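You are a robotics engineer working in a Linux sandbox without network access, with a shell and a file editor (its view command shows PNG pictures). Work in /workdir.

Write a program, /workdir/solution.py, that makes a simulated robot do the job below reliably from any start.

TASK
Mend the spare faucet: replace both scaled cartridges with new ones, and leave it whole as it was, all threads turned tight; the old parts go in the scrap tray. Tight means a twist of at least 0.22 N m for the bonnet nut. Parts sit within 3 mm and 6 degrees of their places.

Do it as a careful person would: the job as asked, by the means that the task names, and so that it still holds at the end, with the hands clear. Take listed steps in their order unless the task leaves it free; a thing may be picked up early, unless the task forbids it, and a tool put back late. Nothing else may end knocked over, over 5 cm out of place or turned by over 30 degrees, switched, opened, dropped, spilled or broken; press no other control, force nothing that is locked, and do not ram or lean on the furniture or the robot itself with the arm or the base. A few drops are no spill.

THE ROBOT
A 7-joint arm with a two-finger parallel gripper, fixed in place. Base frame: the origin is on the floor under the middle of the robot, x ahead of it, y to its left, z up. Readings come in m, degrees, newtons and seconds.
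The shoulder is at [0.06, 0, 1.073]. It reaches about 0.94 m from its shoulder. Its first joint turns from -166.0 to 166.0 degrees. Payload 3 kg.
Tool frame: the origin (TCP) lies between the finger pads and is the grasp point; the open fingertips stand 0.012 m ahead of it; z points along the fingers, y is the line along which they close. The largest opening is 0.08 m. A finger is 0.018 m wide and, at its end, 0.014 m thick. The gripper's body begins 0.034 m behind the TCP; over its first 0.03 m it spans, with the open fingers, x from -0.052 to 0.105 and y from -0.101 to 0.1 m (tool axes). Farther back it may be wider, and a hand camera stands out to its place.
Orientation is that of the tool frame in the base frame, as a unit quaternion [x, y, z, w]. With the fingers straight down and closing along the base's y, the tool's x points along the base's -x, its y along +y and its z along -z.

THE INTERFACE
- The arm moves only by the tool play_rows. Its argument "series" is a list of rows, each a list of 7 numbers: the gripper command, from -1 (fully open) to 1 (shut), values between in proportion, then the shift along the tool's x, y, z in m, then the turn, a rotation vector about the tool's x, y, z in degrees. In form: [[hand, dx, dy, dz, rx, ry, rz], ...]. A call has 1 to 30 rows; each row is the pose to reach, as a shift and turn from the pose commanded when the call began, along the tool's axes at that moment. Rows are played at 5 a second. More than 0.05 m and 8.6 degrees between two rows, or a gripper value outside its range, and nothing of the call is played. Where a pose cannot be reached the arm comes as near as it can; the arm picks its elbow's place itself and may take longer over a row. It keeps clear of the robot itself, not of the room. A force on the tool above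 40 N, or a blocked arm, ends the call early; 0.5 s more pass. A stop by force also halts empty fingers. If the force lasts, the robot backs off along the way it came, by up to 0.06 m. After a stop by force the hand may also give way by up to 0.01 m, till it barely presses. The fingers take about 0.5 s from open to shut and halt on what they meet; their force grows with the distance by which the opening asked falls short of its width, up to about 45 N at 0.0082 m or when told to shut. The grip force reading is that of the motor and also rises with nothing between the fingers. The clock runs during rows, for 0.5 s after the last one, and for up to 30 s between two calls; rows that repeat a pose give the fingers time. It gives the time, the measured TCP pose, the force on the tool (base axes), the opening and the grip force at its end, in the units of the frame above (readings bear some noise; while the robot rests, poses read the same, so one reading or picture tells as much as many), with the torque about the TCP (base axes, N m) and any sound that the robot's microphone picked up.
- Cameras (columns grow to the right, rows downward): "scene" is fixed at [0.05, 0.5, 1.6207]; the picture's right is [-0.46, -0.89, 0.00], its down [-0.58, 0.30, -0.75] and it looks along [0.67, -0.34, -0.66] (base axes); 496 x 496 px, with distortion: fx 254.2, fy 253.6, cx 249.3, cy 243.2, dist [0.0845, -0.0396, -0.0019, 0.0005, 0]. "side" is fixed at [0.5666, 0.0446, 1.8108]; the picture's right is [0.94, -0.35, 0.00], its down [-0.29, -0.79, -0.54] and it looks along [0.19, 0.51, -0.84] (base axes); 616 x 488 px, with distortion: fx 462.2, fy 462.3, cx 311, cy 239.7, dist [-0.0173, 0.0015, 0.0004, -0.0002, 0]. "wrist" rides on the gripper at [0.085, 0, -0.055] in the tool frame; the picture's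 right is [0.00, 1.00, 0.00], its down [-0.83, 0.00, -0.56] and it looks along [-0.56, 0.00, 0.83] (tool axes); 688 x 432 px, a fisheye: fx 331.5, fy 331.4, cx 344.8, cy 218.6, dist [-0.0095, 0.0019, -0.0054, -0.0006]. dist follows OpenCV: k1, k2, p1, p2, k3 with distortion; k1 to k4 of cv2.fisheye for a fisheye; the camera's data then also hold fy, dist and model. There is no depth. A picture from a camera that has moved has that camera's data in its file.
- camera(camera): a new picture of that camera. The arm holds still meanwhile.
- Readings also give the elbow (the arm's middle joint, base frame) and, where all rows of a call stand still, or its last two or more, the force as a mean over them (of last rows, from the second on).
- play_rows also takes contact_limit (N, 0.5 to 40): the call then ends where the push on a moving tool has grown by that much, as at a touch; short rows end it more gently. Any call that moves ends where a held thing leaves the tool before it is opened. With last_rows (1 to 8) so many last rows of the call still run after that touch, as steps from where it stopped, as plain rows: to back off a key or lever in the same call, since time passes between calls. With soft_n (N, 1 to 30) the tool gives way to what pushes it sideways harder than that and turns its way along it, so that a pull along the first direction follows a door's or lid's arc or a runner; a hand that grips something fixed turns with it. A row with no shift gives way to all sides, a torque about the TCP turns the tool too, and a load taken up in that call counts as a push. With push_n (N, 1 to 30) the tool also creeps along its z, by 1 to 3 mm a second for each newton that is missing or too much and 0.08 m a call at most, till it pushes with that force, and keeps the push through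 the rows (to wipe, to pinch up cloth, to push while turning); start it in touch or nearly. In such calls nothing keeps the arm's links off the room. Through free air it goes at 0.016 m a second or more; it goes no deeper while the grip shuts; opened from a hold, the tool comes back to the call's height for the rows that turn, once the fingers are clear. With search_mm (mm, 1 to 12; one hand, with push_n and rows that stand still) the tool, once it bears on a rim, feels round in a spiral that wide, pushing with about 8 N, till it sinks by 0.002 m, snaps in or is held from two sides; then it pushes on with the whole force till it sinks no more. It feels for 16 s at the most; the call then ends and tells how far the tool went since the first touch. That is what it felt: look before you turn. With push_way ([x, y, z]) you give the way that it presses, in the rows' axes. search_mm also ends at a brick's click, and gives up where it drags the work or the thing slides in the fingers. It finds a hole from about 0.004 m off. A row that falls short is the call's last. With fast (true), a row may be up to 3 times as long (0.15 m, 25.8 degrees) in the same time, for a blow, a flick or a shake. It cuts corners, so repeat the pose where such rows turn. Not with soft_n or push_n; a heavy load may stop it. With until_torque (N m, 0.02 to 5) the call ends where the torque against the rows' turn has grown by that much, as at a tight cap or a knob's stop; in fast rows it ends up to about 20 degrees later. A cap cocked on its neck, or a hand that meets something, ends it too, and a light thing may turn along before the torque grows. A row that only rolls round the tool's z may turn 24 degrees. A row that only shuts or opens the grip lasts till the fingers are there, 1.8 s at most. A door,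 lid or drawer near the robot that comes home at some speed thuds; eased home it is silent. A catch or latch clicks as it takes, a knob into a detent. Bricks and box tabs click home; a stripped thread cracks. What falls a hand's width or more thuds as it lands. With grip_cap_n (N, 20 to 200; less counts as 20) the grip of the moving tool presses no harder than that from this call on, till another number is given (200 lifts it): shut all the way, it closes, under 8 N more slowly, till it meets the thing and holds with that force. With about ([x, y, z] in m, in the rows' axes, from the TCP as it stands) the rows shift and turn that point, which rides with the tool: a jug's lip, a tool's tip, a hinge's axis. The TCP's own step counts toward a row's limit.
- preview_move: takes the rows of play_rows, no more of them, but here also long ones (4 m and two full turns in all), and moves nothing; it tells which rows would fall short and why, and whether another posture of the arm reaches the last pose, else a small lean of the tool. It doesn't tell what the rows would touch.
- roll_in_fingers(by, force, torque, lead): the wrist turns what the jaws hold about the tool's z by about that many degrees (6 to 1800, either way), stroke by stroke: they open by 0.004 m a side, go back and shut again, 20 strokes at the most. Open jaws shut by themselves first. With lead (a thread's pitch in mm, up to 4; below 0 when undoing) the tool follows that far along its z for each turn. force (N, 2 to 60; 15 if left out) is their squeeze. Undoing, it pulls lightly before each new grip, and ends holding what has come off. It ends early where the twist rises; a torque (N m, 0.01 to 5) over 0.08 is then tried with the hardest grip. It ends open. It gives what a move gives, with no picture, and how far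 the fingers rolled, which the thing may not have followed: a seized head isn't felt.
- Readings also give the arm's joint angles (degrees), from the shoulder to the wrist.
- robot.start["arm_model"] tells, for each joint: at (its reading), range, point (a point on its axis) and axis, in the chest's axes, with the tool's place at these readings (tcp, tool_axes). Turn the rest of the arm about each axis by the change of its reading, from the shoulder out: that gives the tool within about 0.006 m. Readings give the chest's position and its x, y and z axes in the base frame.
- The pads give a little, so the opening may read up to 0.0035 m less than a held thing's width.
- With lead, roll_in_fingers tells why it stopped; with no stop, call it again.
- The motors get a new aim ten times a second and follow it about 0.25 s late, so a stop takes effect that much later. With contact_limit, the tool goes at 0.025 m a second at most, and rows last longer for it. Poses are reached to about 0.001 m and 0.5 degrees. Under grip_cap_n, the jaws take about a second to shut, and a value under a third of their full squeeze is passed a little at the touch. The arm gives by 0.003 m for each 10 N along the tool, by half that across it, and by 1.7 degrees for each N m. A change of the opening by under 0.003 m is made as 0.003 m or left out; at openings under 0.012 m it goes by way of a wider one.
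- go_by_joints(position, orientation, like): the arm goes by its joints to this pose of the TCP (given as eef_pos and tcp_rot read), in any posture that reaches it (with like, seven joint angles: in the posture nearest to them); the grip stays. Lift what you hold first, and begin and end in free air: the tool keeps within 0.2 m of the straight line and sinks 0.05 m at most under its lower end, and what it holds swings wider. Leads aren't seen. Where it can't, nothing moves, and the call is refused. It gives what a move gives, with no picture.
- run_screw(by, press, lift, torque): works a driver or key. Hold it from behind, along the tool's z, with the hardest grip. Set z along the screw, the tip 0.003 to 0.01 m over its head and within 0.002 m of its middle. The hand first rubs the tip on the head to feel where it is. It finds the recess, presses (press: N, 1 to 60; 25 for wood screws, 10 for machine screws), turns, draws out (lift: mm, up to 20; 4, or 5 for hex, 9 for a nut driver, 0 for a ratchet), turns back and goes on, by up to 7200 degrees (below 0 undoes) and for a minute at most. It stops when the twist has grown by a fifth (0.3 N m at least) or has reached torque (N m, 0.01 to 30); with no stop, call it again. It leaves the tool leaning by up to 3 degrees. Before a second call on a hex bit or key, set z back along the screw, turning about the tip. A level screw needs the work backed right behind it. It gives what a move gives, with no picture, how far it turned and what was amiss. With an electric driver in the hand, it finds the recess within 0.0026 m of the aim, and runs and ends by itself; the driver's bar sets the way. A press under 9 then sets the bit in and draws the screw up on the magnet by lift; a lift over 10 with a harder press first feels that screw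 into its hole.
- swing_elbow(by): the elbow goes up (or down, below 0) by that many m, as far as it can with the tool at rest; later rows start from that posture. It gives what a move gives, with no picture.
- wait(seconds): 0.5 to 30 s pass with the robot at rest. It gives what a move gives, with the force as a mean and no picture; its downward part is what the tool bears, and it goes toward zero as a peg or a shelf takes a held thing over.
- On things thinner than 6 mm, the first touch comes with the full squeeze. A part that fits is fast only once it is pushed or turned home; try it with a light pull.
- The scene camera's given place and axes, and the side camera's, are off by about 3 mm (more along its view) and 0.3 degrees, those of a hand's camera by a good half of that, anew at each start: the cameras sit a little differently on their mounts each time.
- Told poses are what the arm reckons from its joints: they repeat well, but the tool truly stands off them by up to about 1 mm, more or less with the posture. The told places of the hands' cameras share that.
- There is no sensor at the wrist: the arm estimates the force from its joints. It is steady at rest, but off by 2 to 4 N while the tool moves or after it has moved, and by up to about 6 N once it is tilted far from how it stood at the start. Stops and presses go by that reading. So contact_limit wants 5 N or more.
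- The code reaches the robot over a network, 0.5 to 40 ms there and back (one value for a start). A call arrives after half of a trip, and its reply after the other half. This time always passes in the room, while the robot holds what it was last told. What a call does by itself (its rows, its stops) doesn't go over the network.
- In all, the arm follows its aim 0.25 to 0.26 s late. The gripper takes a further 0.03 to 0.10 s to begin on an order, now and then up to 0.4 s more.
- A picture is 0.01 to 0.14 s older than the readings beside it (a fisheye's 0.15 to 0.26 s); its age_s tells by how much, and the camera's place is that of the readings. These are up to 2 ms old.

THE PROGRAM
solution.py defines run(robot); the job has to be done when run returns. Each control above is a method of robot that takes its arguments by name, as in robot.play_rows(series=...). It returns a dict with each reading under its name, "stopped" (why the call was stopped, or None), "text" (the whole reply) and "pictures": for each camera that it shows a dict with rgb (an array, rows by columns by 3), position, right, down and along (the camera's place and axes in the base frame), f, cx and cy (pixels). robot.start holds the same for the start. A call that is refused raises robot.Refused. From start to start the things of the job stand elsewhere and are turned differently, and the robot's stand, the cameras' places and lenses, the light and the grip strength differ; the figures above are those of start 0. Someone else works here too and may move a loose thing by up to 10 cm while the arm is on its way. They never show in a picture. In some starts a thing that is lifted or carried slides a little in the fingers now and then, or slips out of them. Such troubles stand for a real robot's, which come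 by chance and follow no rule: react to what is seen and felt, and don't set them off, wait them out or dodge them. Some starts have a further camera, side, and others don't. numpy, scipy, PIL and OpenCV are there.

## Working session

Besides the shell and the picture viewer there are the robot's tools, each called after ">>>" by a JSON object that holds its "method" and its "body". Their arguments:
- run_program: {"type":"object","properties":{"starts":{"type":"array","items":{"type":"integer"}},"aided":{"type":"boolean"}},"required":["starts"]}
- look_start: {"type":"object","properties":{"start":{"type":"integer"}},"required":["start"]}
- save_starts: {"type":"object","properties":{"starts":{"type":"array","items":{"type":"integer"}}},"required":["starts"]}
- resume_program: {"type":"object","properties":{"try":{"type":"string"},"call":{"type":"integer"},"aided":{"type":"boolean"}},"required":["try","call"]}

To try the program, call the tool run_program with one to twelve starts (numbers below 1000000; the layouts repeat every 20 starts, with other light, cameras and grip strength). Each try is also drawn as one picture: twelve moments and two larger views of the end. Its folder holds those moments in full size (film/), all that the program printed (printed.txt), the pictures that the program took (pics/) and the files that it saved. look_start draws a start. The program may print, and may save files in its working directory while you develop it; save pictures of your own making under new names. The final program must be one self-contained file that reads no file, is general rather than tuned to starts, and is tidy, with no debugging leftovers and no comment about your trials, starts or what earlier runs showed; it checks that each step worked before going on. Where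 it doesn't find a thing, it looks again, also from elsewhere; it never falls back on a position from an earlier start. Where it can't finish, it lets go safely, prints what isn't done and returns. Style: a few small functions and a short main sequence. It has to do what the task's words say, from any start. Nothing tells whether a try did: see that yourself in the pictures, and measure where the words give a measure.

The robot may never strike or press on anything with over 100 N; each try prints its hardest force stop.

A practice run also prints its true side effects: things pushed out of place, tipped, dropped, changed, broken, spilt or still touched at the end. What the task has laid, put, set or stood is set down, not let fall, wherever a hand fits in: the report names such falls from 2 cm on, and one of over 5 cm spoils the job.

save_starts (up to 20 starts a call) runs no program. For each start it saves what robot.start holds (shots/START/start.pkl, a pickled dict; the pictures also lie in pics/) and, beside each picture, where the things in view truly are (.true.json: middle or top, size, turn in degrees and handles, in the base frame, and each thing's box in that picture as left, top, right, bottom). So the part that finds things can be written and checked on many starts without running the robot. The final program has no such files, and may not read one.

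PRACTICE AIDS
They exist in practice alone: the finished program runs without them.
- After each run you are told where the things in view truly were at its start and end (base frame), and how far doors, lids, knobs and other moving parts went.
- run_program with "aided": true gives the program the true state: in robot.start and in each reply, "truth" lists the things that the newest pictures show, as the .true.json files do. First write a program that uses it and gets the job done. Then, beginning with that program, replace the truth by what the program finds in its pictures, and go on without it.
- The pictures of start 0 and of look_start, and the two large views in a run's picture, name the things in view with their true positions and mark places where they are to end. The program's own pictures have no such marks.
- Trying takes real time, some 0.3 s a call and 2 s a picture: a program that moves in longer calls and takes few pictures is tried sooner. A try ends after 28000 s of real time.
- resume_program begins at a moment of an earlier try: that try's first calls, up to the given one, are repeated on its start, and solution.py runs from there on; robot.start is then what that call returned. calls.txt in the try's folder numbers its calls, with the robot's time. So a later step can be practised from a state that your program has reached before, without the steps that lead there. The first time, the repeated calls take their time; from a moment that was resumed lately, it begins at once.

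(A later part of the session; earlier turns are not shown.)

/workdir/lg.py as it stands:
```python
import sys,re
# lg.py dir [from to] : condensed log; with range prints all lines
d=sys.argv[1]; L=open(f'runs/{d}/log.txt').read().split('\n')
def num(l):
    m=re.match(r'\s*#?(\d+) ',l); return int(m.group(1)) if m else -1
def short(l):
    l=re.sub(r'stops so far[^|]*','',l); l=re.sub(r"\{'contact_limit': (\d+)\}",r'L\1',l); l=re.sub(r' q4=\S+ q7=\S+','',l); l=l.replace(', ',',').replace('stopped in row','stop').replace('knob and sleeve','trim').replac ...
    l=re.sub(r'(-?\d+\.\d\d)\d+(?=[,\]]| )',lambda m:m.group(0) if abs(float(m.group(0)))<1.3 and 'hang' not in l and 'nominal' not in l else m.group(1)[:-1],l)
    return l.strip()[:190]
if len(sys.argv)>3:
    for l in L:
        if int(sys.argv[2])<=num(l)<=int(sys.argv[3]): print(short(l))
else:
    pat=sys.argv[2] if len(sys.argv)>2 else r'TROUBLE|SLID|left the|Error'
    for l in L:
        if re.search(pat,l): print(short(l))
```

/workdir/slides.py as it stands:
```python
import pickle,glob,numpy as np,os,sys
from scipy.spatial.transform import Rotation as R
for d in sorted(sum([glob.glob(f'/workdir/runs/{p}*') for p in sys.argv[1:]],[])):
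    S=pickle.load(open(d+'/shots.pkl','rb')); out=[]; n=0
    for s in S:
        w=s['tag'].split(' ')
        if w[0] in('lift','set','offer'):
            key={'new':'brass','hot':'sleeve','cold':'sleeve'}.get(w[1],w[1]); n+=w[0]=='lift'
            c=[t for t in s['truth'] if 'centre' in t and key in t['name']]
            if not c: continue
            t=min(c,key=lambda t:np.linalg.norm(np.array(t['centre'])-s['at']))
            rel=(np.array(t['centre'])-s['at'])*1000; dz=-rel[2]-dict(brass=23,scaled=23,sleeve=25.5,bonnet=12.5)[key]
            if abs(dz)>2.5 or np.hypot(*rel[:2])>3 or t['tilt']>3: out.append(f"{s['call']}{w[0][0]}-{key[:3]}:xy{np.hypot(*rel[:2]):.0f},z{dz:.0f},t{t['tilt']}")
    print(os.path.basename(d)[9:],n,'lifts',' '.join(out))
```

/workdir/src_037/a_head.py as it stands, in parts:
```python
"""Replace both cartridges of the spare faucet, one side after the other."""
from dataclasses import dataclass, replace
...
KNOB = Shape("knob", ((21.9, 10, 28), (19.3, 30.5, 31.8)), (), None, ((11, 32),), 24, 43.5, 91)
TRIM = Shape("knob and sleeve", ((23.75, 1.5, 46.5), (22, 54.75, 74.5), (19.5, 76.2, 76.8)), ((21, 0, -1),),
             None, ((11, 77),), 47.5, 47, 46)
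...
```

```bash
cd /workdir; for n in 036_start208 036_start205 037_start310 037_start307 037_start311; do echo == $n; grep -E "hang|nominal" runs/$n/log.txt | cut -c1-150 | paste - - | sed -E 's/ +/ /g; s/knob and sleeve/trim/; s/cartridge//' | awk '{print}' | cut -c1-230 | head -40; done
```

```text
== 036_start208
 #41 [82] nominal [0.5335, 0.0, 8.5004] -0.3038 ERR [-0.3, -0.7, 1.0] tilt 0	 #41 [82] hang hot trim [-1.1875, 0.5, 1.5, 0.0] 0.4734 0.4734
 #44 [96] nominal [0.5335, 0.0, 8.5004] -0.3038 ERR [1.2, -0.5, 0.8] tilt 0	 #44 [96] hang hot trim [-0.375, 0.0625, 1.3125, 0.375] 0.5214 0.5214
 #92 [190] nominal [-0.1752, -0.0, 12.4026] 0.2068 ERR [0.5, -0.2, 1.0] tilt 0	 #92 [190] hang bonnet nut [0.6875, 0.0, -0.4375, 0.0] 0.9939 0.9939
 #94 [201] nominal [-0.1752, -0.0, 12.4026] 0.2068 ERR [0.3, -0.1, 0.5] tilt 1	 #94 [201] hang bonnet nut [0.4375, -0.0625, -0.4375, -0.125] 0.9418 0.9418
 #114 [233] nominal [-0.2445, 0.0, 23.253] 0.0325 ERR [0.3, -1.1, -0.9] tilt 0	 #114 [233] hang scaled  [-0.9375, 0.4375, 1.0625, -1.25] 0.511 0.511
 #117 [249] nominal [-0.2445, 0.0, 23.253] 0.0325 ERR [0.0, -0.6, -0.6] tilt 0	 #117 [249] hang scaled  [-1.0625, 0.0, 0.8125, -1.0] 0.649 0.6476
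 #119 [257] nominal [-0.2445, 0.0, 23.253] 0.0325 ERR [0.2, -0.1, -0.4] tilt 0	 #119 [257] hang scaled  [-1.125, -0.0625, 0.625, -0.75] 0.6495 0.6495
 #134 [285] nominal [2.2319, 0.0, 22.8454] -5.0484 ERR [0.5, -0.6, -0.6] tilt 0	 #134 [285] hang new  [-2.0, 0.4375, 1.5, -0.875] 0.6337 0.6337
 #136 [288] nominal [2.2319, 0.0, 22.8454] -5.0484 ERR [0.4, -1.4, 0.0] tilt 0	 #136 [288] hang new  [-1.125, 0.375, 1.125, -0.25] 0.5742 0.5742
 #162 [329] nominal [0.4081, 0.0, 13.1037] 0.0763 ERR [0.7, 1.2, -0.7] tilt 0	 #162 [329] hang bonnet nut [1.6875, 0.125, -1.8125, 0.0] 1.0176 1.0176
 #164 [333] nominal [0.4081, 0.0, 13.1037] 0.0763 ERR [0.4, 0.7, -0.6] tilt 0	 #164 [333] hang bonnet nut [1.9375, -0.0625, -2.0625, 0.25] 0.9901 0.9901
 #273 [506] nominal [-0.4162, -0.0, 8.8034] -0.0354 ERR [1.0, -0.8, 0.9] tilt 0	 #273 [506] hang hot trim [-0.1875, -0.0625, 1.1875, 0.125] 0.5204 0.5204
 #276 [514] nominal [-0.4162, -0.0, 8.8034] -0.0354 ERR [-0.2, -1.4, 0.4] tilt 0	 #276 [514] hang hot trim [-1.375, 0.4375, 1.75, -0.25] 0.4937 0.4937
 #295 [546] nominal [-0.2849, -0.0, 8.6022] 0.1919 ERR [-0.3, -0.2, 0.7] tilt 1	 #295 [546] hang cold trim [-0.125, -0.125, 1.4375, 0.25] 0.5452 0.5452
 #297 [556] nominal [-0.2849, -0.0, 8.6022] 0.1919 ERR [0.3, -0.9, 0.8] tilt 0	 #297 [556] hang cold trim [-0.25, 0.125, 1.4375, 0.25] 0.6102 0.6107
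 #342 [642] nominal [-0.4264, -0.0, 12.0035] -0.0516 ERR [-0.3, -0.4, -0.3] tilt 1	 #342 [642] hang bonnet nut [1.4375, 0.0625, -1.9375, 0.125] 1.0014 1.0014
 #344 [650] nominal [-0.4264, -0.0, 12.0035] -0.0516 ERR [-0.5, -0.7, -0.2] tilt 0	 #344 [650] hang bonnet nut [0.625, -0.125, -1.3125, 0.5] 1.1861 1.1861
 #365 [685] nominal [-0.0122, -0.0, 23.0531] 0.0518 ERR [0.9, -0.4, -0.9] tilt 0	 #365 [685] hang scaled  [-0.5, 0.0, 0.625, -1.0] 0.637 0.637
 #367 [690] nominal [-0.0122, -0.0, 23.0531] 0.0518 ERR [0.5, -0.1, -0.8] tilt 0	 #367 [690] hang scaled  [-0.5625, 0.1875, 0.625, -0.625] 0.5972 0.5965
 #369 [693] nominal [-0.0122, -0.0, 23.0531] 0.0518 ERR [0.1, -0.7, -0.2] tilt 0	 #369 [693] hang scaled  [-1.25, 0.375, 1.5, -1.5] 0.5962 0.5939
 #384 [716] nominal [3.9567, 0.0, 23.0155] -9.6462 ERR [0.1, -0.7, -0.2] tilt 0	 #384 [716] hang new  [2.0625, 0.0, -1.25, 1.5] 0.5774 0.5758
 #387 [724] nominal [3.9567, 0.0, 23.0155] -9.6462 ERR [0.5, -1.4, -0.6] tilt 0	 #387 [724] hang new  [1.6875, 0.5, -0.5625, 1.0] 0.4965 0.4787
 #413 [766] nominal [-0.5093, 0.0, 13.1012] 0.2249 ERR [-1.1, 0.2, -0.5] tilt 0	 #413 [766] hang bonnet nut [1.25, 0.1875, -1.625, 0.375] 1.2192 1.2192
 #415 [769] nominal [-0.5093, 0.0, 13.1012] 0.2249 ERR [-0.3, -0.2, -0.3] tilt 0	 #415 [769] hang bonnet nut [1.0, 0.125, -1.4375, 0.25] 0.9959 0.9959
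 #654 [1089] nominal [-0.4742, -0.0, 8.8033] -0.0142 ERR [-0.0, -0.5, -0.1] tilt 0	 #654 [1089] hang cold trim [-0.4375, 0.125, 0.875, 0.25] 0.6147 0.6119
 #657 [1096] nominal [-0.4742, -0.0, 8.8033] -0.0142 ERR [-0.3, -0.4, -0.2] tilt 0	 #657 [1096] hang cold trim [-0.3125, 0.125, 0.75, 0.125] 0.6053 0.6053
== 036_start205
 #41 [83] nominal [0.235, 0.0, 9.3993] -0.0783 ERR [1.1, -0.8, 0.6] tilt 1	 #41 [83] hang hot trim [-1.75, 0.5625, 2.75, -1.0] 0.3666 0.3666
 #43 [93] nominal [0.235, 0.0, 9.3993] -0.0783 ERR [0.3, -0.8, 0.4] tilt 1	 #43 [93] hang hot trim [-1.375, -0.1875, 0.25, 2.75] 0.3712 0.3712
 #88 [181] nominal [-0.0339, 0.0, 11.5] -0.3716 ERR [1.0, -0.1, 0.1] tilt 1	 #88 [181] hang bonnet nut [0.5625, 0.3125, -1.0625, 1.375] 0.9488 0.9488
 #90 [192] nominal [-0.0339, 0.0, 11.5] -0.3716 ERR [-0.3, -1.1, 0.7] tilt 2	 #90 [192] hang bonnet nut [0.875, 0.25, -1.25, 2.125] 1.1323 1.1323
 #109 [223] nominal [-0.8563, -0.0, 22.8446] 0.3621 ERR [2.0, -0.2, 0.6] tilt 0	 #109 [223] hang scaled  [0.3125, 0.625, 0.375, -0.625] 0.6384 0.6384
 #112 [236] nominal [-0.8563, -0.0, 22.8446] 0.3621 ERR [0.6, -0.2, 0.4] tilt 0	 #112 [236] hang scaled  [0.4375, 0.375, 0.0, -0.875] 0.6598 0.6592
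 #114 [245] nominal [-0.8563, -0.0, 22.8446] 0.3621 ERR [0.5, -0.2, 0.2] tilt 0	 #114 [245] hang scaled  [0.3125, 0.4375, 0.0625, -0.625] 0.6803 0.6803
 #129 [277] nominal [0.1152, -0.0, 22.9495] -0.0526 ERR [0.9, -0.4, 0.2] tilt 0	 #129 [277] hang new  [2.0625, 0.5, -1.125, 1.125] 0.5057 0.4885
 #131 [279] nominal [0.1152, -0.0, 22.9495] -0.0526 ERR [1.3, -1.0, 0.2] tilt 0	 #131 [279] hang new  [0.875, 0.125, -0.5, 0.625] 0.4417 0.4412
 #156 [321] nominal [-0.658, 0.0, 13.1009] -0.1137 ERR [-0.9, -0.2, -0.3] tilt 0	 #156 [321] hang bonnet nut [1.4375, 0.4375, -1.5625, 0.625] 1.1133 1.1133
 #158 [326] nominal [-0.658, 0.0, 13.1009] -0.1137 ERR [0.7, 0.6, -0.2] tilt 0	 #158 [326] hang bonnet nut [1.4375, 0.3125, -1.3125, 0.125] 0.9022 0.9022
 #208 [429] nominal [0.0041, -0.0, 9.0997] -0.3439 ERR [0.3, -0.1, 1.4] tilt 0	 #208 [429] hang hot trim [-1.5625, -0.1875, 1.875, -0.25] 0.3966 0.3954
 #210 [435] nominal [0.0041, -0.0, 9.0997] -0.3439 ERR [-0.4, -0.4, 0.6] tilt 0	 #210 [435] hang hot trim [-1.6875, 0.1875, 2.0, -0.375] 0.4327 0.4292
 #230 [468] nominal [0.2529, -0.0, 8.7993] -0.0549 ERR [1.1, -0.2, 0.8] tilt 0	 #230 [468] hang cold trim [0.0, 0.125, 1.25, 0.5] 0.5227 0.5227
 #232 [477] nominal [0.2529, -0.0, 8.7993] -0.0549 ERR [0.2, -0.3, 0.8] tilt 0	 #232 [477] hang cold trim [-0.5625, 0.375, 1.1875, 0.5] 0.4935 0.4913
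 #279 [572] nominal [-0.1345, 0.0, 12.6999] -0.1257 ERR [-0.8, 0.1, 0.3] tilt 1	 #279 [572] hang bonnet nut [1.3125, 0.125, -1.0, 0.625] 0.9731 0.9731
 #281 [581] nominal [-0.1345, 0.0, 12.6999] -0.1257 ERR [-0.5, -0.4, 1.0] tilt 0	 #281 [581] hang bonnet nut [1.5625, 0.125, -1.5, 0.875] 1.1064 1.1064
 #300 [612] nominal [0.5233, 0.0, 22.5505] 0.0947 ERR [0.6, -0.4, 0.7] tilt 0	 #300 [612] hang scaled  [0.3125, 0.6875, 0.4375, -0.75] 0.6505 0.6505
 #302 [619] nominal [0.5233, 0.0, 22.5505] 0.0947 ERR [1.1, -0.3, -0.2] tilt 0	 #302 [619] hang scaled  [1.0625, 0.0, -0.4375, -0.125] 0.5851 0.5807
 #304 [623] nominal [0.5233, 0.0, 22.5505] 0.0947 ERR [1.0, -0.9, -0.0] tilt 0	 #304 [623] hang scaled  [0.875, 0.4375, -0.125, -0.375] 0.6156 0.6156
 #320 [648] nominal [0.1365, 0.0, 22.5509] 0.3607 ERR [1.6, -0.2, 0.3] tilt 0	 #320 [648] hang new  [1.5625, 0.4375, -1.0, 1.25] 0.4517 0.4517
 #323 [655] nominal [0.1365, 0.0, 22.5509] 0.3607 ERR [0.1, -0.7, -0.0] tilt 0	 #323 [655] hang new  [0.0625, 0.5, 0.25, -0.375] 0.4611 0.4589
 #348 [696] nominal [0.5321, -0.0, 12.5987] -0.094 ERR [-0.9, -0.4, 0.3] tilt 0	 #348 [696] hang bonnet nut [1.75, 0.5, -1.75, 0.5] 1.1028 1.1028
== 037_start310
 #41 [82] nominal [0.0859, 0.0, 9.2016] -0.044 ERR [-0.2, -0.1, 0.9] tilt 0	 #41 [82] hang hot trim [-1.4375, 0.25, 1.3125, -0.25] 0.4305 0.4285
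 #44 [96] nominal [0.0859, 0.0, 9.2016] -0.044 ERR [-1.3, 5.4, 31.8] tilt 21	 #44 [96] hang hot trim [-2.125, 0.5, 11.375, 18.125] 0.2496 0.1467
 #47 [109] nominal [0.0859, 0.0, 9.2016] -0.044 ERR [-1.5, 6.0, 31.6] tilt 21	 #47 [109] hang hot trim [-3.25, -0.0625, 11.9375, 18.375] 0.2553 0.1496
 #50 [120] nominal [0.0859, 0.0, 9.2016] -0.044 ERR [-0.5, 6.1, 31.5] tilt 21	 #50 [120] hang hot trim [-5.6875, 0.0, 14.8125, 23.25] 0.3252 0.1319
 #94 [318] nominal [0.0434, -0.0, 12.4017] 0.0298 ERR [-0.4, 1.1, 1.0] tilt 0	 #94 [318] hang bonnet nut [2.125, 0.125, -1.5625, 0.0] 0.9123 0.9123
 #96 [336] nominal [0.0434, -0.0, 12.4017] 0.0298 ERR [-0.6, 1.9, 0.1] tilt 0	 #96 [336] hang bonnet nut [1.125, 0.0625, -1.5625, -0.125] 0.7859 0.7859
 #118 [380] nominal [-0.0469, -0.0, 22.7516] 0.0776 ERR [-0.5, -0.3, 0.6] tilt 0	 #118 [380] hang scaled  [-2.5, -0.0625, 1.0, -1.875] 0.5646 0.5646
 #162 [670] nominal [-0.1699, 0.0, 22.7263] 0.1489 ERR [0.7, 0.2, 0.1] tilt 0	 #162 [670] hang scaled  [-0.0625, 0.25, 0.0625, -1.125] 0.5653 0.5638
 #165 [688] nominal [-0.1699, 0.0, 22.7263] 0.1489 ERR [0.6, -0.1, -0.1] tilt 0	 #165 [688] hang scaled  [-0.375, 0.25, 0.0, -1.125] 0.6515 0.6478
 #167 [697] nominal [-0.1699, 0.0, 22.7263] 0.1489 ERR [-0.0, 0.4, 1.0] tilt 0	 #167 [697] hang scaled  [-0.0625, 0.375, 0.5, -0.75] 0.6834 0.6834
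 #181 [735] nominal [4.6884, 0.0, 21.8684] -10.0971 ERR [-0.1, -0.3, 0.6] tilt 0	 #181 [735] hang new  [-1.3125, 0.3125, 1.3125, -0.25] 0.5679 0.5679
 #225 [861] nominal [0.2731, 0.0, 22.9754] -0.3621 ERR [-0.5, 0.0, -0.4] tilt 1	 #225 [861] hang new  [-1.6875, 0.3125, 0.75, -1.5] 0.4683 0.4683
 #227 [873] nominal [0.2731, 0.0, 22.9754] -0.3621 ERR [-0.4, 0.2, -0.3] tilt 0	 #227 [873] hang new  [-1.0, -0.125, -0.375, -1.25] 0.5068 0.5055
 #242 [898] nominal [-0.3901, -0.0, 22.1524] -0.1047 ERR [0.6, -0.4, 0.0] tilt 0	 #242 [898] hang new  [-1.1875, 0.3125, 0.875, -0.875] 0.5003 0.4986
 #244 [905] nominal [-0.3901, -0.0, 22.1524] -0.1047 ERR [-0.3, 0.2, 0.5] tilt 0	 #244 [905] hang new  [0.4375, 0.375, -0.8125, -0.25] 0.4643 0.4607
 #267 [957] nominal [0.0304, -0.0, 12.1019] 0.2494 ERR [0.2, 2.0, 0.5] tilt 0	 #267 [957] hang bonnet nut [2.5625, 0.5625, -2.1875, 0.125] 0.7631 0.7631
 #305 [1080] nominal [-0.3959, -0.0, 12.2991] 0.4255 ERR [-1.0, 0.7, 0.1] tilt 0	 #305 [1080] hang bonnet nut [1.75, 0.25, -2.25, 0.5] 1.106 1.106
 #307 [1086] nominal [-0.3959, -0.0, 12.2991] 0.4255 ERR [-0.4, 0.9, -0.3] tilt 0	 #307 [1086] hang bonnet nut [1.1875, 0.1875, -1.9375, 0.125] 0.9536 0.9536
 #398 [1321] nominal [0.5158, -0.0, 8.902] 0.039 ERR [-2.2, -1.9, 1.3] tilt 1	 #398 [1321] hang hot trim [-5.6875, 0.6875, 19.3125, 11.375] 0.314 0.2416
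 #400 [1330] nominal [0.5158, -0.0, 8.902] 0.039 ERR [-1.9, -1.5, 1.2] tilt 0	 #400 [1330] hang hot trim [-3.4375, 0.6875, 18.375, 17.125] 0.2497 0.2354
 #406 [1342] nominal [0.5158, -0.0, 8.902] 0.039 ERR [-2.1, -1.4, 1.7] tilt 1	 #406 [1342] hang hot trim [-4.9375, 0.0625, 16.375, 13.0] 0.2556 0.2012
 #412 [1356] nominal [0.5158, -0.0, 8.902] 0.039 ERR [-2.7, -1.2, 1.7] tilt 1	 #412 [1356] hang hot trim [-2.4375, 0.875, 16.625, 11.125] 0.2953 0.2034
 #418 [1369] nominal [0.5158, -0.0, 8.902] 0.039 ERR [-2.5, -1.3, 1.2] tilt 1	 #418 [1369] hang hot trim [-2.0, 0.875, 16.625, 11.0] 0.281 0.2317
 #425 [1390] nominal [0.5158, -0.0, 8.902] 0.039 ERR [-1.3, -1.5, 0.8] tilt 1	 #425 [1390] hang hot trim [-4.0, 0.125, 17.1875, 10.875] 0.3 0.2303
 #465 [1500] nominal [0.0822, -0.0, 9.4014] -0.3323 ERR [-1.8, -2.2, 1.1] tilt 0	 #465 [1500] hang hot trim [-3.4375, 0.0625, 17.9375, 12.875] 0.253 0.227
 #467 [1506] nominal [0.0822, -0.0, 9.4014] -0.3323 ERR [-1.8, -1.5, 0.7] tilt 0	 #467 [1506] hang hot trim [-2.375, -0.1875, 17.125, 17.75] 0.2571 0.2742
 #473 [1518] nominal [0.0822, -0.0, 9.4014] -0.3323 ERR [-2.0, -2.0, 1.0] tilt 0	 #473 [1518] hang hot trim [-5.375, 0.0625, -0.8125, 0.5] 0.2564 0.2485
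 #479 [1531] nominal [0.0822, -0.0, 9.4014] -0.3323 ERR [-2.4, -1.5, 1.2] tilt 1	 #479 [1531] hang hot trim [-1.0625, 0.625, 16.375, 17.75] 0.2531 0.264
 #485 [1543] nominal [0.0822, -0.0, 9.4014] -0.3323 ERR [-2.2, -1.8, 0.9] tilt 0	 #485 [1543] hang hot trim [-2.0625, 1.0, 16.8125, 13.0] 0.2816 0.2388
 #491 [1562] nominal [0.0822, -0.0, 9.4014] -0.3323 ERR [-2.3, -2.2, 1.2] tilt 1	 #491 [1562] hang hot trim [-4.875, 0.4375, 18.3125, 10.5] 0.2521 0.2432
 #531 [1668] nominal [-0.196, 0.0, 9.301] 0.2213 ERR [-3.1, -5.4, 1.4] tilt 0	 #531 [1668] hang hot trim [-3.4375, 0.25, 17.8125, 13.0] 0.2326 0.1851
 #533 [1673] nominal [-0.196, 0.0, 9.301] 0.2213 ERR [-4.1, -4.0, 1.1] tilt 1	 #533 [1673] hang hot trim [-2.8125, 0.4375, 17.8125, 17.625] 0.2337 0.2189
 #540 [1687] nominal [-0.196, 0.0, 9.301] 0.2213 ERR [-5.0, -4.5, 0.7] tilt 0	 #540 [1687] hang hot trim [-2.75, -0.375, 17.0, 21.125] 0.2174 0.2357
 #546 [1699] nominal [-0.196, 0.0, 9.301] 0.2213 ERR [-4.7, -4.1, 0.7] tilt 1	 #546 [1699] hang hot trim [-6.5, 0.25, 0.25, -0.5] 0.2476 0.2336
 #552 [1712] nominal [-0.196, 0.0, 9.301] 0.2213 ERR [-4.9, -3.6, 0.9] tilt 2	 #552 [1712] hang hot trim [-3.5, 0.25, 15.875, 14.625] 0.2003 0.1761
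== 037_start307
 #41 [81] nominal [-0.0009, 0.0, 8.9034] 0.0745 ERR [-0.5, -0.0, 1.3] tilt 0	 #41 [81] hang hot trim [-1.9375, 0.125, 2.5625, -1.25] 0.474 0.474
 #43 [93] nominal [-0.0009, 0.0, 8.9034] 0.0745 ERR [-0.4, 0.5, 1.2] tilt 0	 #43 [93] hang hot trim [-0.875, 0.0625, 1.25, 0.0] 0.4807 0.4807
 #92 [305] nominal [-0.042, 0.0, 12.8033] 0.082 ERR [-0.7, 1.1, 0.8] tilt 0	 #92 [305] hang bonnet nut [0.4375, 0.1875, -0.4375, 0.0] 0.9378 0.9378
 #190 [698] nominal [-0.2473, 0.0, 22.6529] 0.1101 ERR [0.9, 0.1, -0.7] tilt 0	 #190 [698] hang scaled  [-0.375, 0.875, 0.1875, -1.25] 0.5955 0.5955
 #229 [808] nominal [-14.6097, -0.0, 6.8891] -89.5512 ERR [-5.2, 0.4, 2.2] tilt 76	 #229 [808] hang scaled  [0.5625, 0.1875, 2.5625, 11.375] 0.4605 0.4107
 #232 [829] nominal [-14.6097, -0.0, 6.8891] -89.5512 ERR [-2.8, 4.5, 2.0] tilt 77	 #232 [829] hang scaled  [-1.1875, 0.3125, 4.1875, 13.25] 0.4281 0.3774
 #250 [866] nominal [-14.2012, 0.0, 6.9575] -90.2184 ERR [-0.1, 0.3, 0.2] tilt 90	 #250 [866] hang scaled  [-1.3125, -0.0625, 2.3125, 5.0] 0.4071 0.3867
 #252 [884] nominal [-14.2012, 0.0, 6.9575] -90.2184 ERR [-0.3, 0.0, 0.6] tilt 90	 #252 [884] hang scaled  [-1.625, 0.0625, 2.875, 3.0] 0.3723 0.3723
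 #300 [997] nominal [-25.1287, 0.0, 3.2767] 104.8398 ERR [-0.9, 2.6, 0.3] tilt 90	 #300 [997] hang scaled  [-1.125, 0.0625, 1.625, 2.0] 0.4819 0.4819
 #302 [1015] nominal [-25.1287, 0.0, 3.2767] 104.8398 ERR [1.5, 1.9, 0.0] tilt 90	 #302 [1015] hang scaled  [-3.125, 0.25, 3.5, 2.625] 0.3885 0.3836
 #316 [1038] nominal [-22.1106, 0.0, 6.761] 90.1097 ERR [1.1, 2.5, -0.1] tilt 90	 #316 [1038] hang scaled  [-3.3125, 0.4375, 3.8125, 6.625] 0.3663 0.3561
 #318 [1054] nominal [-22.1106, 0.0, 6.761] 90.1097 ERR [1.2, 2.4, 0.5] tilt 90	 #318 [1054] hang scaled  [-4.3125, 0.3125, 4.75, 6.375] 0.3668 0.3566
 #333 [1076] nominal [-22.9853, -0.0, 7.2834] 89.8006 ERR [1.3, 2.4, -0.4] tilt 90	 #333 [1076] hang scaled  [-1.375, 0.25, 0.375, 0.5] 0.4095 0.4095
 #335 [1095] nominal [-22.9853, -0.0, 7.2834] 89.8006 ERR [1.5, 1.7, 0.4] tilt 90	 #335 [1095] hang scaled  [-3.5625, 0.4375, 2.6875, 2.75] 0.3961 0.3337
 #386 [1209] nominal [13.0442, -0.0, 11.8991] 99.8072 ERR [1.2, 2.3, -0.2] tilt 90	 #386 [1209] hang scaled  [0.4375, 0.1875, -0.4375, 0.0] 0.6656 0.6656
 #388 [1220] nominal [13.0442, -0.0, 11.8991] 99.8072 ERR [1.4, 3.2, -0.2] tilt 90	 #388 [1220] hang scaled  [0.4375, 0.125, -0.5625, 0.0] 0.6645 0.6645
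 #402 [1241] nominal [-22.5519, 0.0, 7.1223] 89.698 ERR [0.9, 2.3, -0.0] tilt 90	 #402 [1241] hang scaled  [-1.8125, 0.125, 0.875, 1.375] 0.3523 0.3523
 #404 [1253] nominal [-22.5519, 0.0, 7.1223] 89.698 ERR [1.7, 2.6, 0.0] tilt 90	 #404 [1253] hang scaled  [-3.5625, 0.3125, 2.6875, 3.0] 0.3838 0.3747
 #418 [1276] nominal [-23.1327, 0.0, 7.4445] 89.898 ERR [1.3, 2.8, 0.3] tilt 90	 #418 [1276] hang scaled  [-5.3125, 0.0, 5.5625, 7.5] 0.3252 0.3232
 #420 [1306] nominal [-23.1327, 0.0, 7.4445] 89.898 ERR [-1.5, 2.7, -0.5] tilt 90	 #420 [1306] hang scaled  [-2.0, 0.5, 1.1875, 1.875] 0.4006 0.3992
 #433 [1329] nominal [-22.8551, 0.0, 6.4393] 89.9099 ERR [-2.1, 2.6, 0.1] tilt 90	 #433 [1329] hang scaled  [-2.4375, 0.0625, 2.25, 2.0] 0.4972 0.4972
 #435 [1341] nominal [-22.8551, 0.0, 6.4393] 89.9099 ERR [-0.9, 3.3, 0.1] tilt 90	 #435 [1341] hang scaled  [-1.125, 0.0625, 1.1875, 1.25] 0.4889 0.481
 #448 [1362] nominal [-24.6418, 0.0, 4.3651] 105.2765 ERR [-0.9, 1.7, 0.2] tilt 90	 #448 [1362] hang scaled  [-1.0, 0.4375, 1.375, 1.5] 0.4664 0.4644
 #450 [1382] nominal [-24.6418, 0.0, 4.3651] 105.2765 ERR [-1.3, 2.1, 0.4] tilt 90	 #450 [1382] hang scaled  [-0.125, 0.4375, 0.1875, 0.5] 0.418 0.418
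 #467 [1413] nominal [-22.5848, 0.0, 6.9132] 90.2288 ERR [-0.7, 2.4, 0.4] tilt 90	 #467 [1413] hang scaled  [-2.5, 0.3125, 1.625, 2.0] 0.4297 0.4297
 #478 [1448] nominal [-0.3054, 0.0, 23.4541] -0.1197 ERR [0.1, -0.0, 0.2] tilt 0	 #478 [1448] hang new  [0.5625, 0.5625, 0.3125, 0.375] 0.6082 0.606
 #480 [1451] nominal [-0.3054, 0.0, 23.4541] -0.1197 ERR [0.1, 0.4, 0.5] tilt 0	 #480 [1451] hang new  [0.1875, 0.4375, 0.375, 0.5] 0.4697 0.4602
== 037_start311
 #41 [82] nominal [0.3732, -0.0, 8.7033] -0.0658 ERR [0.1, 0.0, 0.4] tilt 0	 #41 [82] hang hot trim [-0.6875, 0.375, 0.9375, 0.0] 0.5809 0.5809
 #79 [205] nominal [2.0114, -0.0, 10.006] -10.1256 ERR [-2.1, -0.6, 0.7] tilt 0	 #79 [205] hang hot trim [-4.3125, 0.4375, 0.875, 0.25] 0.4148 0.4024
 #81 [241] nominal [2.0114, -0.0, 10.006] -10.1256 ERR [-2.0, -0.3, 1.0] tilt 0	 #81 [241] hang hot trim [-5.25, -0.125, 2.375, -0.375] 0.4544 0.4451
 #128 [348] nominal [0.1964, -0.0, 12.9043] 0.1406 ERR [-0.4, 0.8, -0.1] tilt 1	 #128 [348] hang bonnet nut [0.5625, 0.1875, -1.75, -0.125] 0.9845 0.9834
 #193 [684] nominal [0.2148, -0.0, 12.4783] -0.1426 ERR [-0.3, 1.3, 6.6] tilt 1	 #193 [684] hang bonnet nut [1.5, 0.1875, 4.4375, 0.875] 1.022 1.022
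 #195 [693] nominal [0.2148, -0.0, 12.4783] -0.1426 ERR [-0.0, 1.3, 6.6] tilt 1	 #195 [693] hang bonnet nut [1.875, 0.0625, 4.5, 0.875] 1.0878 1.0878
 #203 [714] nominal [0.2148, -0.0, 12.4783] -0.1426 ERR [-1.2, 1.0, 6.4] tilt 0	 #203 [714] hang bonnet nut [1.8125, 0.5, 4.3125, 0.0] 1.2061 1.2061
 #211 [733] nominal [0.2148, -0.0, 12.4783] -0.1426 ERR [-0.6, 0.5, 6.7] tilt 0	 #211 [733] hang bonnet nut [1.5625, 0.3125, 4.125, 0.25] 1.0789 1.0774
 #231 [774] nominal [-0.06, -0.0, 23.1541] -0.1708 ERR [-0.3, 0.6, 0.3] tilt 1	 #231 [774] hang scaled  [-1.875, -0.1875, 1.1875, -1.25] 0.5717 0.5724
 #380 [1258] nominal [-16.46, 0.0, 16.9947] 45.2947 ERR [-0.5, -0.4, 0.3] tilt 1	 #380 [1258] hang new  [5.5625, 0.0625, 11.1875, 1.125] 0.4479 0.2492
 #382 [1271] nominal [-20.8075, 0.0, 28.4989] 46.4197 ERR [4.5, -0.2, -10.7] tilt 1	 #382 [1271] hang new  [-6.0, 0.5625, 16.9375, 3.0] 0.4629 0.3406
 #387 [1286] nominal [-38.676, 0.0, 34.7017] 49.4197 ERR [-28.7, -37.4, 32.9] tilt 0	 #387 [1286] hang new  [-4.1875, 0.0625, 14.3125, 8.25] 0.5305 0.5277
 #393 [1310] nominal [-38.676, 0.0, 34.7017] 49.4197 ERR [-1.0, -0.0, -28.1] tilt 4	 #393 [1310] hang new  [-4.25, -0.125, 13.6875, 8.25] 0.5121 0.5201
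 #398 [1334] nominal [-38.676, 0.0, 34.7017] 49.4197 ERR [-1.0, 0.0, -28.4] tilt 3	 #398 [1334] hang new  [-4.0, 0.125, 12.5625, 9.0] 0.4729 0.2785
 #404 [1350] nominal [-55.7502, 0.0, 33.4086] 58.4197 ERR [25.4, -60.0, 34.0] tilt 0	 #404 [1350] hang new  [-0.375, 0.375, -0.375, -0.75] 0.5189 0.5187
 #409 [1364] nominal [-55.7502, 0.0, 33.4086] 58.4197 ERR [-27.3, -38.0, 33.3] tilt 0	 #409 [1364] hang new  [-0.375, 0.375, -1.3125, -0.75] 0.5336 0.5351
 #415 [1381] nominal [-55.7502, 0.0, 33.4086] 58.4197 ERR [-6.2, -0.1, -42.0] tilt 12	 #415 [1381] hang new  [-0.125, 0.1875, 0.4375, -0.125] 0.5237 0.522
 #421 [1398] nominal [-55.7502, 0.0, 33.4086] 58.4197 ERR [-6.8, 0.2, -41.4] tilt 12	 #421 [1398] hang new  [4.0, -0.3125, 14.9375, -9.0] 0.4767 0.4981
 #426 [1412] nominal [-55.7502, 0.0, 33.4086] 58.4197 ERR [24.6, -60.6, 33.6] tilt 0	 #426 [1412] hang new  [-0.75, -0.375, 24.375, -3.0] 0.5982 0.512
 #431 [1425] nominal [-55.7502, 0.0, 33.4086] 58.4197 ERR [-27.4, -38.1, 33.3] tilt 0	 #431 [1425] hang new  [0.0, 0.1875, -3.375, 0.0] 0.5327 0.5333
 #436 [1438] nominal [-55.7502, 0.0, 33.4086] 58.4197 ERR [-6.4, 0.3, -42.1] tilt 12	 #436 [1438] hang new  [-3.4375, 0.0625, 0.0, -6.75] 0.5879 0.5374
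 #442 [1456] nominal [-55.7502, 0.0, 33.4086] 58.4197 ERR [-6.7, 0.4, -41.3] tilt 12	 #442 [1456] hang new  [-1.0625, -0.625, 27.625, -3.0] 0.6 0.4986
 #447 [1470] nominal [-55.7502, 0.0, 33.4086] 58.4197 ERR [24.5, -60.2, 33.5] tilt 0	 #447 [1470] hang new  [-0.6875, -0.4375, 27.1875, -3.125] 0.6052 0.5396
 #452 [1485] nominal [-55.7502, 0.0, 33.4086] 58.4197 ERR [-28.3, -38.1, 34.1] tilt 0	 #452 [1485] hang new  [-0.875, -0.375, 23.25, -3.0] 0.5986 0.5398
 #457 [1505] nominal [-55.7502, 0.0, 33.4086] 58.4197 ERR [-6.4, 0.7, -42.0] tilt 12	 #457 [1505] hang new  [-0.5, -0.375, 4.1875, -1.0] 0.5212 0.5119
 #462 [1520] nominal [-55.7502, 0.0, 33.4086] 58.4197 ERR [-7.5, -0.1, -42.1] tilt 12	 #462 [1520] hang new  [-1.0, -0.625, 22.5625, -3.125] 0.5932 0.5087
```

```bash
cd /workdir; python3 slides.py 029 031 034 036 2>&1 | cut -c1-220; grep -l "left the tool" runs/0[0-3]*/log.txt runs/0[0-3]*/printed.txt 2>/dev/null | grep -v 037_ | head -20; ls runs/036_start208; tail -30 runs/036_start208/printed.txt | cut -c1-200
```

```text
0 5 lifts 142s-bra:xy1,z0,t4
1 4 lifts 
11 1 lifts 42s-sle:xy1,z0,t5
12 5 lifts 124o-bra:xy2,z0,t6 130o-bra:xy2,z-0,t6 187o-bon:xy1,z0,t4 194o-bon:xy2,z-0,t5
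13 4 lifts 
2 4 lifts 126l-bra:xy5,z0,t2 128o-bra:xy5,z1,t2
100 4 lifts 
101 1 lifts 
102 12 lifts 322o-bra:xy3,z0,t3
112 9 lifts 305l-sca:xy2,z1,t6
200 9 lifts 186o-bon:xy2,z-1,t4
201 12 lifts 165o-bon:xy1,z3,t0 394o-bon:xy1,z-0,t4 400o-bon:xy1,z-0,t4
203 10 lifts 
204 12 lifts 
205 5 lifts 
206 12 lifts 
207 10 lifts 96s-bon:xy1,z3,t0
208 10 lifts 
209 4 lifts 141l-bra:xy4,z-7,t1 143o-bra:xy5,z-6,t0
210 12 lifts 48s-sle:xy3,z-0,t0
211 3 lifts 
212 9 lifts 
205 11 lifts 
208 12 lifts 
runs/034_start205/log.txt
runs/036_start205/log.txt
runs/005_start18/printed.txt
calls.txt
film
film.png
keep.pkl
log.txt
pics
printed.txt
shots.pkl
solution.py
Both cartridges are replaced.
cpu 123
```

```bash
cd /workdir; python3 lg.py 037_start307 'TROUBLE|SLID|DROPPED|spot|grip |see |gap|found|GAVE|SHIFTED' | awk -F'[#\\[ ]' '$2>=186 && $2<=470' | cut -c1-175
```

```text
#190 [698] spot scaled [0.63,0.085,0.864,32.0,0.1101] room 5 t0
#191 [719] DROPPED tray [0.6295,0.0852,1.0061]
#191 [719] TROUBLE tray the part slipped out of the fingers
#218 [758] found scaled [0.6645,0.0838,0.8735,353.25,90.0,0.4475] [0.6645,0.0838,0.8735,353.25,90.0,0.4475] [0.6645,0.0838,0.8735,-6.75,90.0,0.4475] [0.6622,0.0857,0.8757,350.
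#218 [758] grip scaled [0.6503,0.0854,0.889,-6.75,0.0] 1 part [0.6645,0.0838,0.8735,353.25,90.0]
#222 [798] see scaled [0.6619,0.0846,0.8735,357.0,90.0] moved [-2.5,0.875] match 0.4014 ERR [-5.1,0.6,27.7] t76
#229 [808] spot scaled [0.7125,0.2575,0.86,-63.0,0.4488] room 1 t-90
#235 [835] gap [0.0868,0.8203,5.1]
#237 [837] grip scaled [0.7228,0.2372,0.8755,-63.1,0.0] 3 part [0.7125,0.2575,0.86,-63.1,90.0]
#240 [844] see scaled [0.7209,0.2566,0.86,-63.4,90.0] moved [8.4,-0.875] match 0.3612 ERR [-0.1,0.6,25.2] t90
#240 [844] grip scaled [0.711,0.2676,0.8755,-63.4,0.0] 3 part [0.7209,0.2566,0.86,-63.4,90.0]
#243 [856] see scaled [0.7208,0.2569,0.86,-63.6,90.0] moved [-0.125,0.25] match 0.3281 ERR [-0.2,0.9,25.2] t90
#250 [866] spot scaled [0.7125,0.2575,0.86,-63.7,-0.2184] room 1 t-90
#255 [893] gap [0.5917,0.0392,0.0]
#257 [896] grip scaled [0.7226,0.2371,0.8755,-63.7,0.0] 3 part [0.7125,0.2575,0.86,-63.7,90.0]
#260 [902] see scaled [0.7151,0.2581,0.86,-64.2,90.0] moved [2.6,0.5625] match 0.3952 ERR [0.1,0.1,25.2] t90
#263 [907] TROUBLE grasp scaled the fingers did not get down to the scaled
#290 [950] found scaled [0.7147,0.2586,0.86,-64.2,90.0,0.4223] [0.7145,0.2585,0.8604,295.5,90.0,0.4146] [0.7007,0.2845,0.8611,116.25,90.0,0.3106] [0.7182,0.2565,0.86,120.75,90
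#290 [950] grip scaled [0.7282,0.2398,0.8777,115.7,15.0] 4 part [0.7147,0.2586,0.86,-64.2,90.0]
#293 [987] see scaled [0.7134,0.2605,0.86,-64.2,90.0] moved [-1.25,1.9] match 0.5783 ERR [-1.6,2.5,25.2] t90
#300 [997] spot scaled [0.72,0.2575,0.86,55.6,14.8] room 2 t90
#304 [1020] gap [-0.0771,-0.232,1.9]
#306 [1023] grip scaled [0.7071,0.2388,0.8755,55.3,0.0] 4 part [0.72,0.2575,0.86,235.3,90.0]
#309 [1027] see scaled [0.7202,0.2576,0.86,235.3,90.0] moved [0.1875,0.0625] match 0.617 ERR [1.2,2.6,25.2] t90
#316 [1038] spot scaled [0.72,0.2575,0.86,54.9,0.1097] room 2 t90
#321 [1060] gap [0.3985,-0.6154,0.9]
#323 [1063] grip scaled [0.7069,0.2389,0.8755,54.9,0.0] 4 part [0.72,0.2575,0.86,234.9,90.0]
#326 [1066] see scaled [0.7219,0.2561,0.86,235.1,90.0] moved [1.8,-1.3] match 0.6122 ERR [0.9,2.1,25.2] t90
#333 [1076] spot scaled [0.72,0.2575,0.86,54.9,-0.1994] room 2 t90
#338 [1102] gap [0.5231,-0.0683,-0.5]
#340 [1104] grip scaled [0.7069,0.2389,0.8755,54.9,0.0] 4 part [0.72,0.2575,0.86,234.9,90.0]
#343 [1108] see scaled [0.7249,0.2561,0.86,234.9,90.0] moved [4.8,-1.3] match 0.6415 ERR [1.9,3.1,25.2] t90
#343 [1108] grip scaled [0.7118,0.2375,0.8786,54.9,25.0] 5 part [0.7249,0.2561,0.86,234.9,90.0]
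#346 [1115] see scaled [0.7249,0.2562,0.86,234.9,90.0] moved [0.0,0.0625] match 0.5417 ERR [1.9,3.2,25.2] t90
#349 [1121] TROUBLE grasp scaled the fingers did not get down to the scaled
#376 [1163] found scaled [0.7225,0.2527,0.8622,235.5,90.0,0.4154] [0.7243,0.2534,0.86,235.1,90.0,0.408] [0.7395,0.2775,0.8622,55.5,90.0,0.2688] [0.7198,0.2492,0.8645,44.25,90.
#376 [1163] grip scaled [0.7306,0.2645,0.8771,55.5,10.0] 5 part [0.7225,0.2527,0.86,235.5,90.0]
#379 [1199] see scaled [0.7248,0.2559,0.86,235.0,90.0] moved [2.3,3.1] match 0.5375 ERR [1.8,2.9,25.2] t90
#386 [1209] spot scaled [0.72,0.2575,0.86,55.0,9.8] room 2 t90
#391 [1227] gap [0.5656,0.0102,0.4]
#393 [1230] grip scaled [0.7069,0.2389,0.8755,54.9,0.0] 4 part [0.72,0.2575,0.86,234.9,90.0]
#396 [1233] see scaled [0.7199,0.2581,0.86,234.6,90.0] moved [-0.125,0.5625] match 0.6382 ERR [1.9,3.1,25.2] t90
#402 [1241] spot scaled [0.72,0.2575,0.86,54.6,-0.302] room 2 t90
#406 [1258] gap [0.1803,0.2167,-0.3]
#408 [1261] grip scaled [0.7068,0.239,0.8755,54.6,0.0] 4 part [0.72,0.2575,0.86,234.6,90.0]
#411 [1265] see scaled [0.7228,0.2562,0.86,234.3,90.0] moved [2.8,-1.25] match 0.632 ERR [1.8,2.2,25.2] t90
#418 [1276] spot scaled [0.705,0.265,0.86,114.4,-0.102] room 2 t90
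#422 [1311] gap [0.034,0.2766,-0.4]
#424 [1314] grip scaled [0.718,0.2459,0.8755,114.2,0.0] 3 part [0.705,0.265,0.86,294.2,90.0]
#427 [1320] see scaled [0.7059,0.2662,0.86,294.2,90.0] moved [0.875,1.1875] match 0.7093 ERR [-2.1,3.2,25.2] t90
#433 [1329] spot scaled [0.72,0.25,0.86,99.3,-0.0901] room 2 t90
#437 [1346] gap [0.2904,-0.1377,1.1]
#439 [1349] grip scaled [0.7275,0.2282,0.8777,99.0,15.0] 4 part [0.72,0.25,0.86,279.0,90.0]
#442 [1354] see scaled [0.7213,0.2513,0.86,279.2,90.0] moved [1.25,1.3] match 0.6488 ERR [-0.7,3.3,25.2] t90
#448 [1362] spot scaled [0.7125,0.265,0.86,114.5,15.2] room 2 t90
#452 [1388] gap [0.2179,-0.5163,-0.8]
#454 [1391] grip scaled [0.7257,0.246,0.8763,114.8,5.0] 4 part [0.7125,0.265,0.86,294.8,90.0]
#457 [1398] see scaled [0.7051,0.2639,0.86,295.3,90.0] moved [-7.4,-1.125] match 0.5947 ERR [-0.9,2.9,25.2] t90
#457 [1398] grip scaled [0.7184,0.245,0.8755,115.3,0.0] 3 part [0.7051,0.2639,0.86,295.3,90.0]
#460 [1403] see scaled [0.7047,0.2637,0.86,295.3,90.0] moved [-0.375,-0.125] match 0.7264 ERR [-1.3,2.7,25.2] t90
#467 [1413] TROUBLE lift scaled the scaled does not come upright
#467 [1413] GAVE UP scaled scrap
#467 [1413] grip new [0.502,0.468,0.917,46.6,0.0] 5 part [0.502,0.468,0.86,0.0,0.0]
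```

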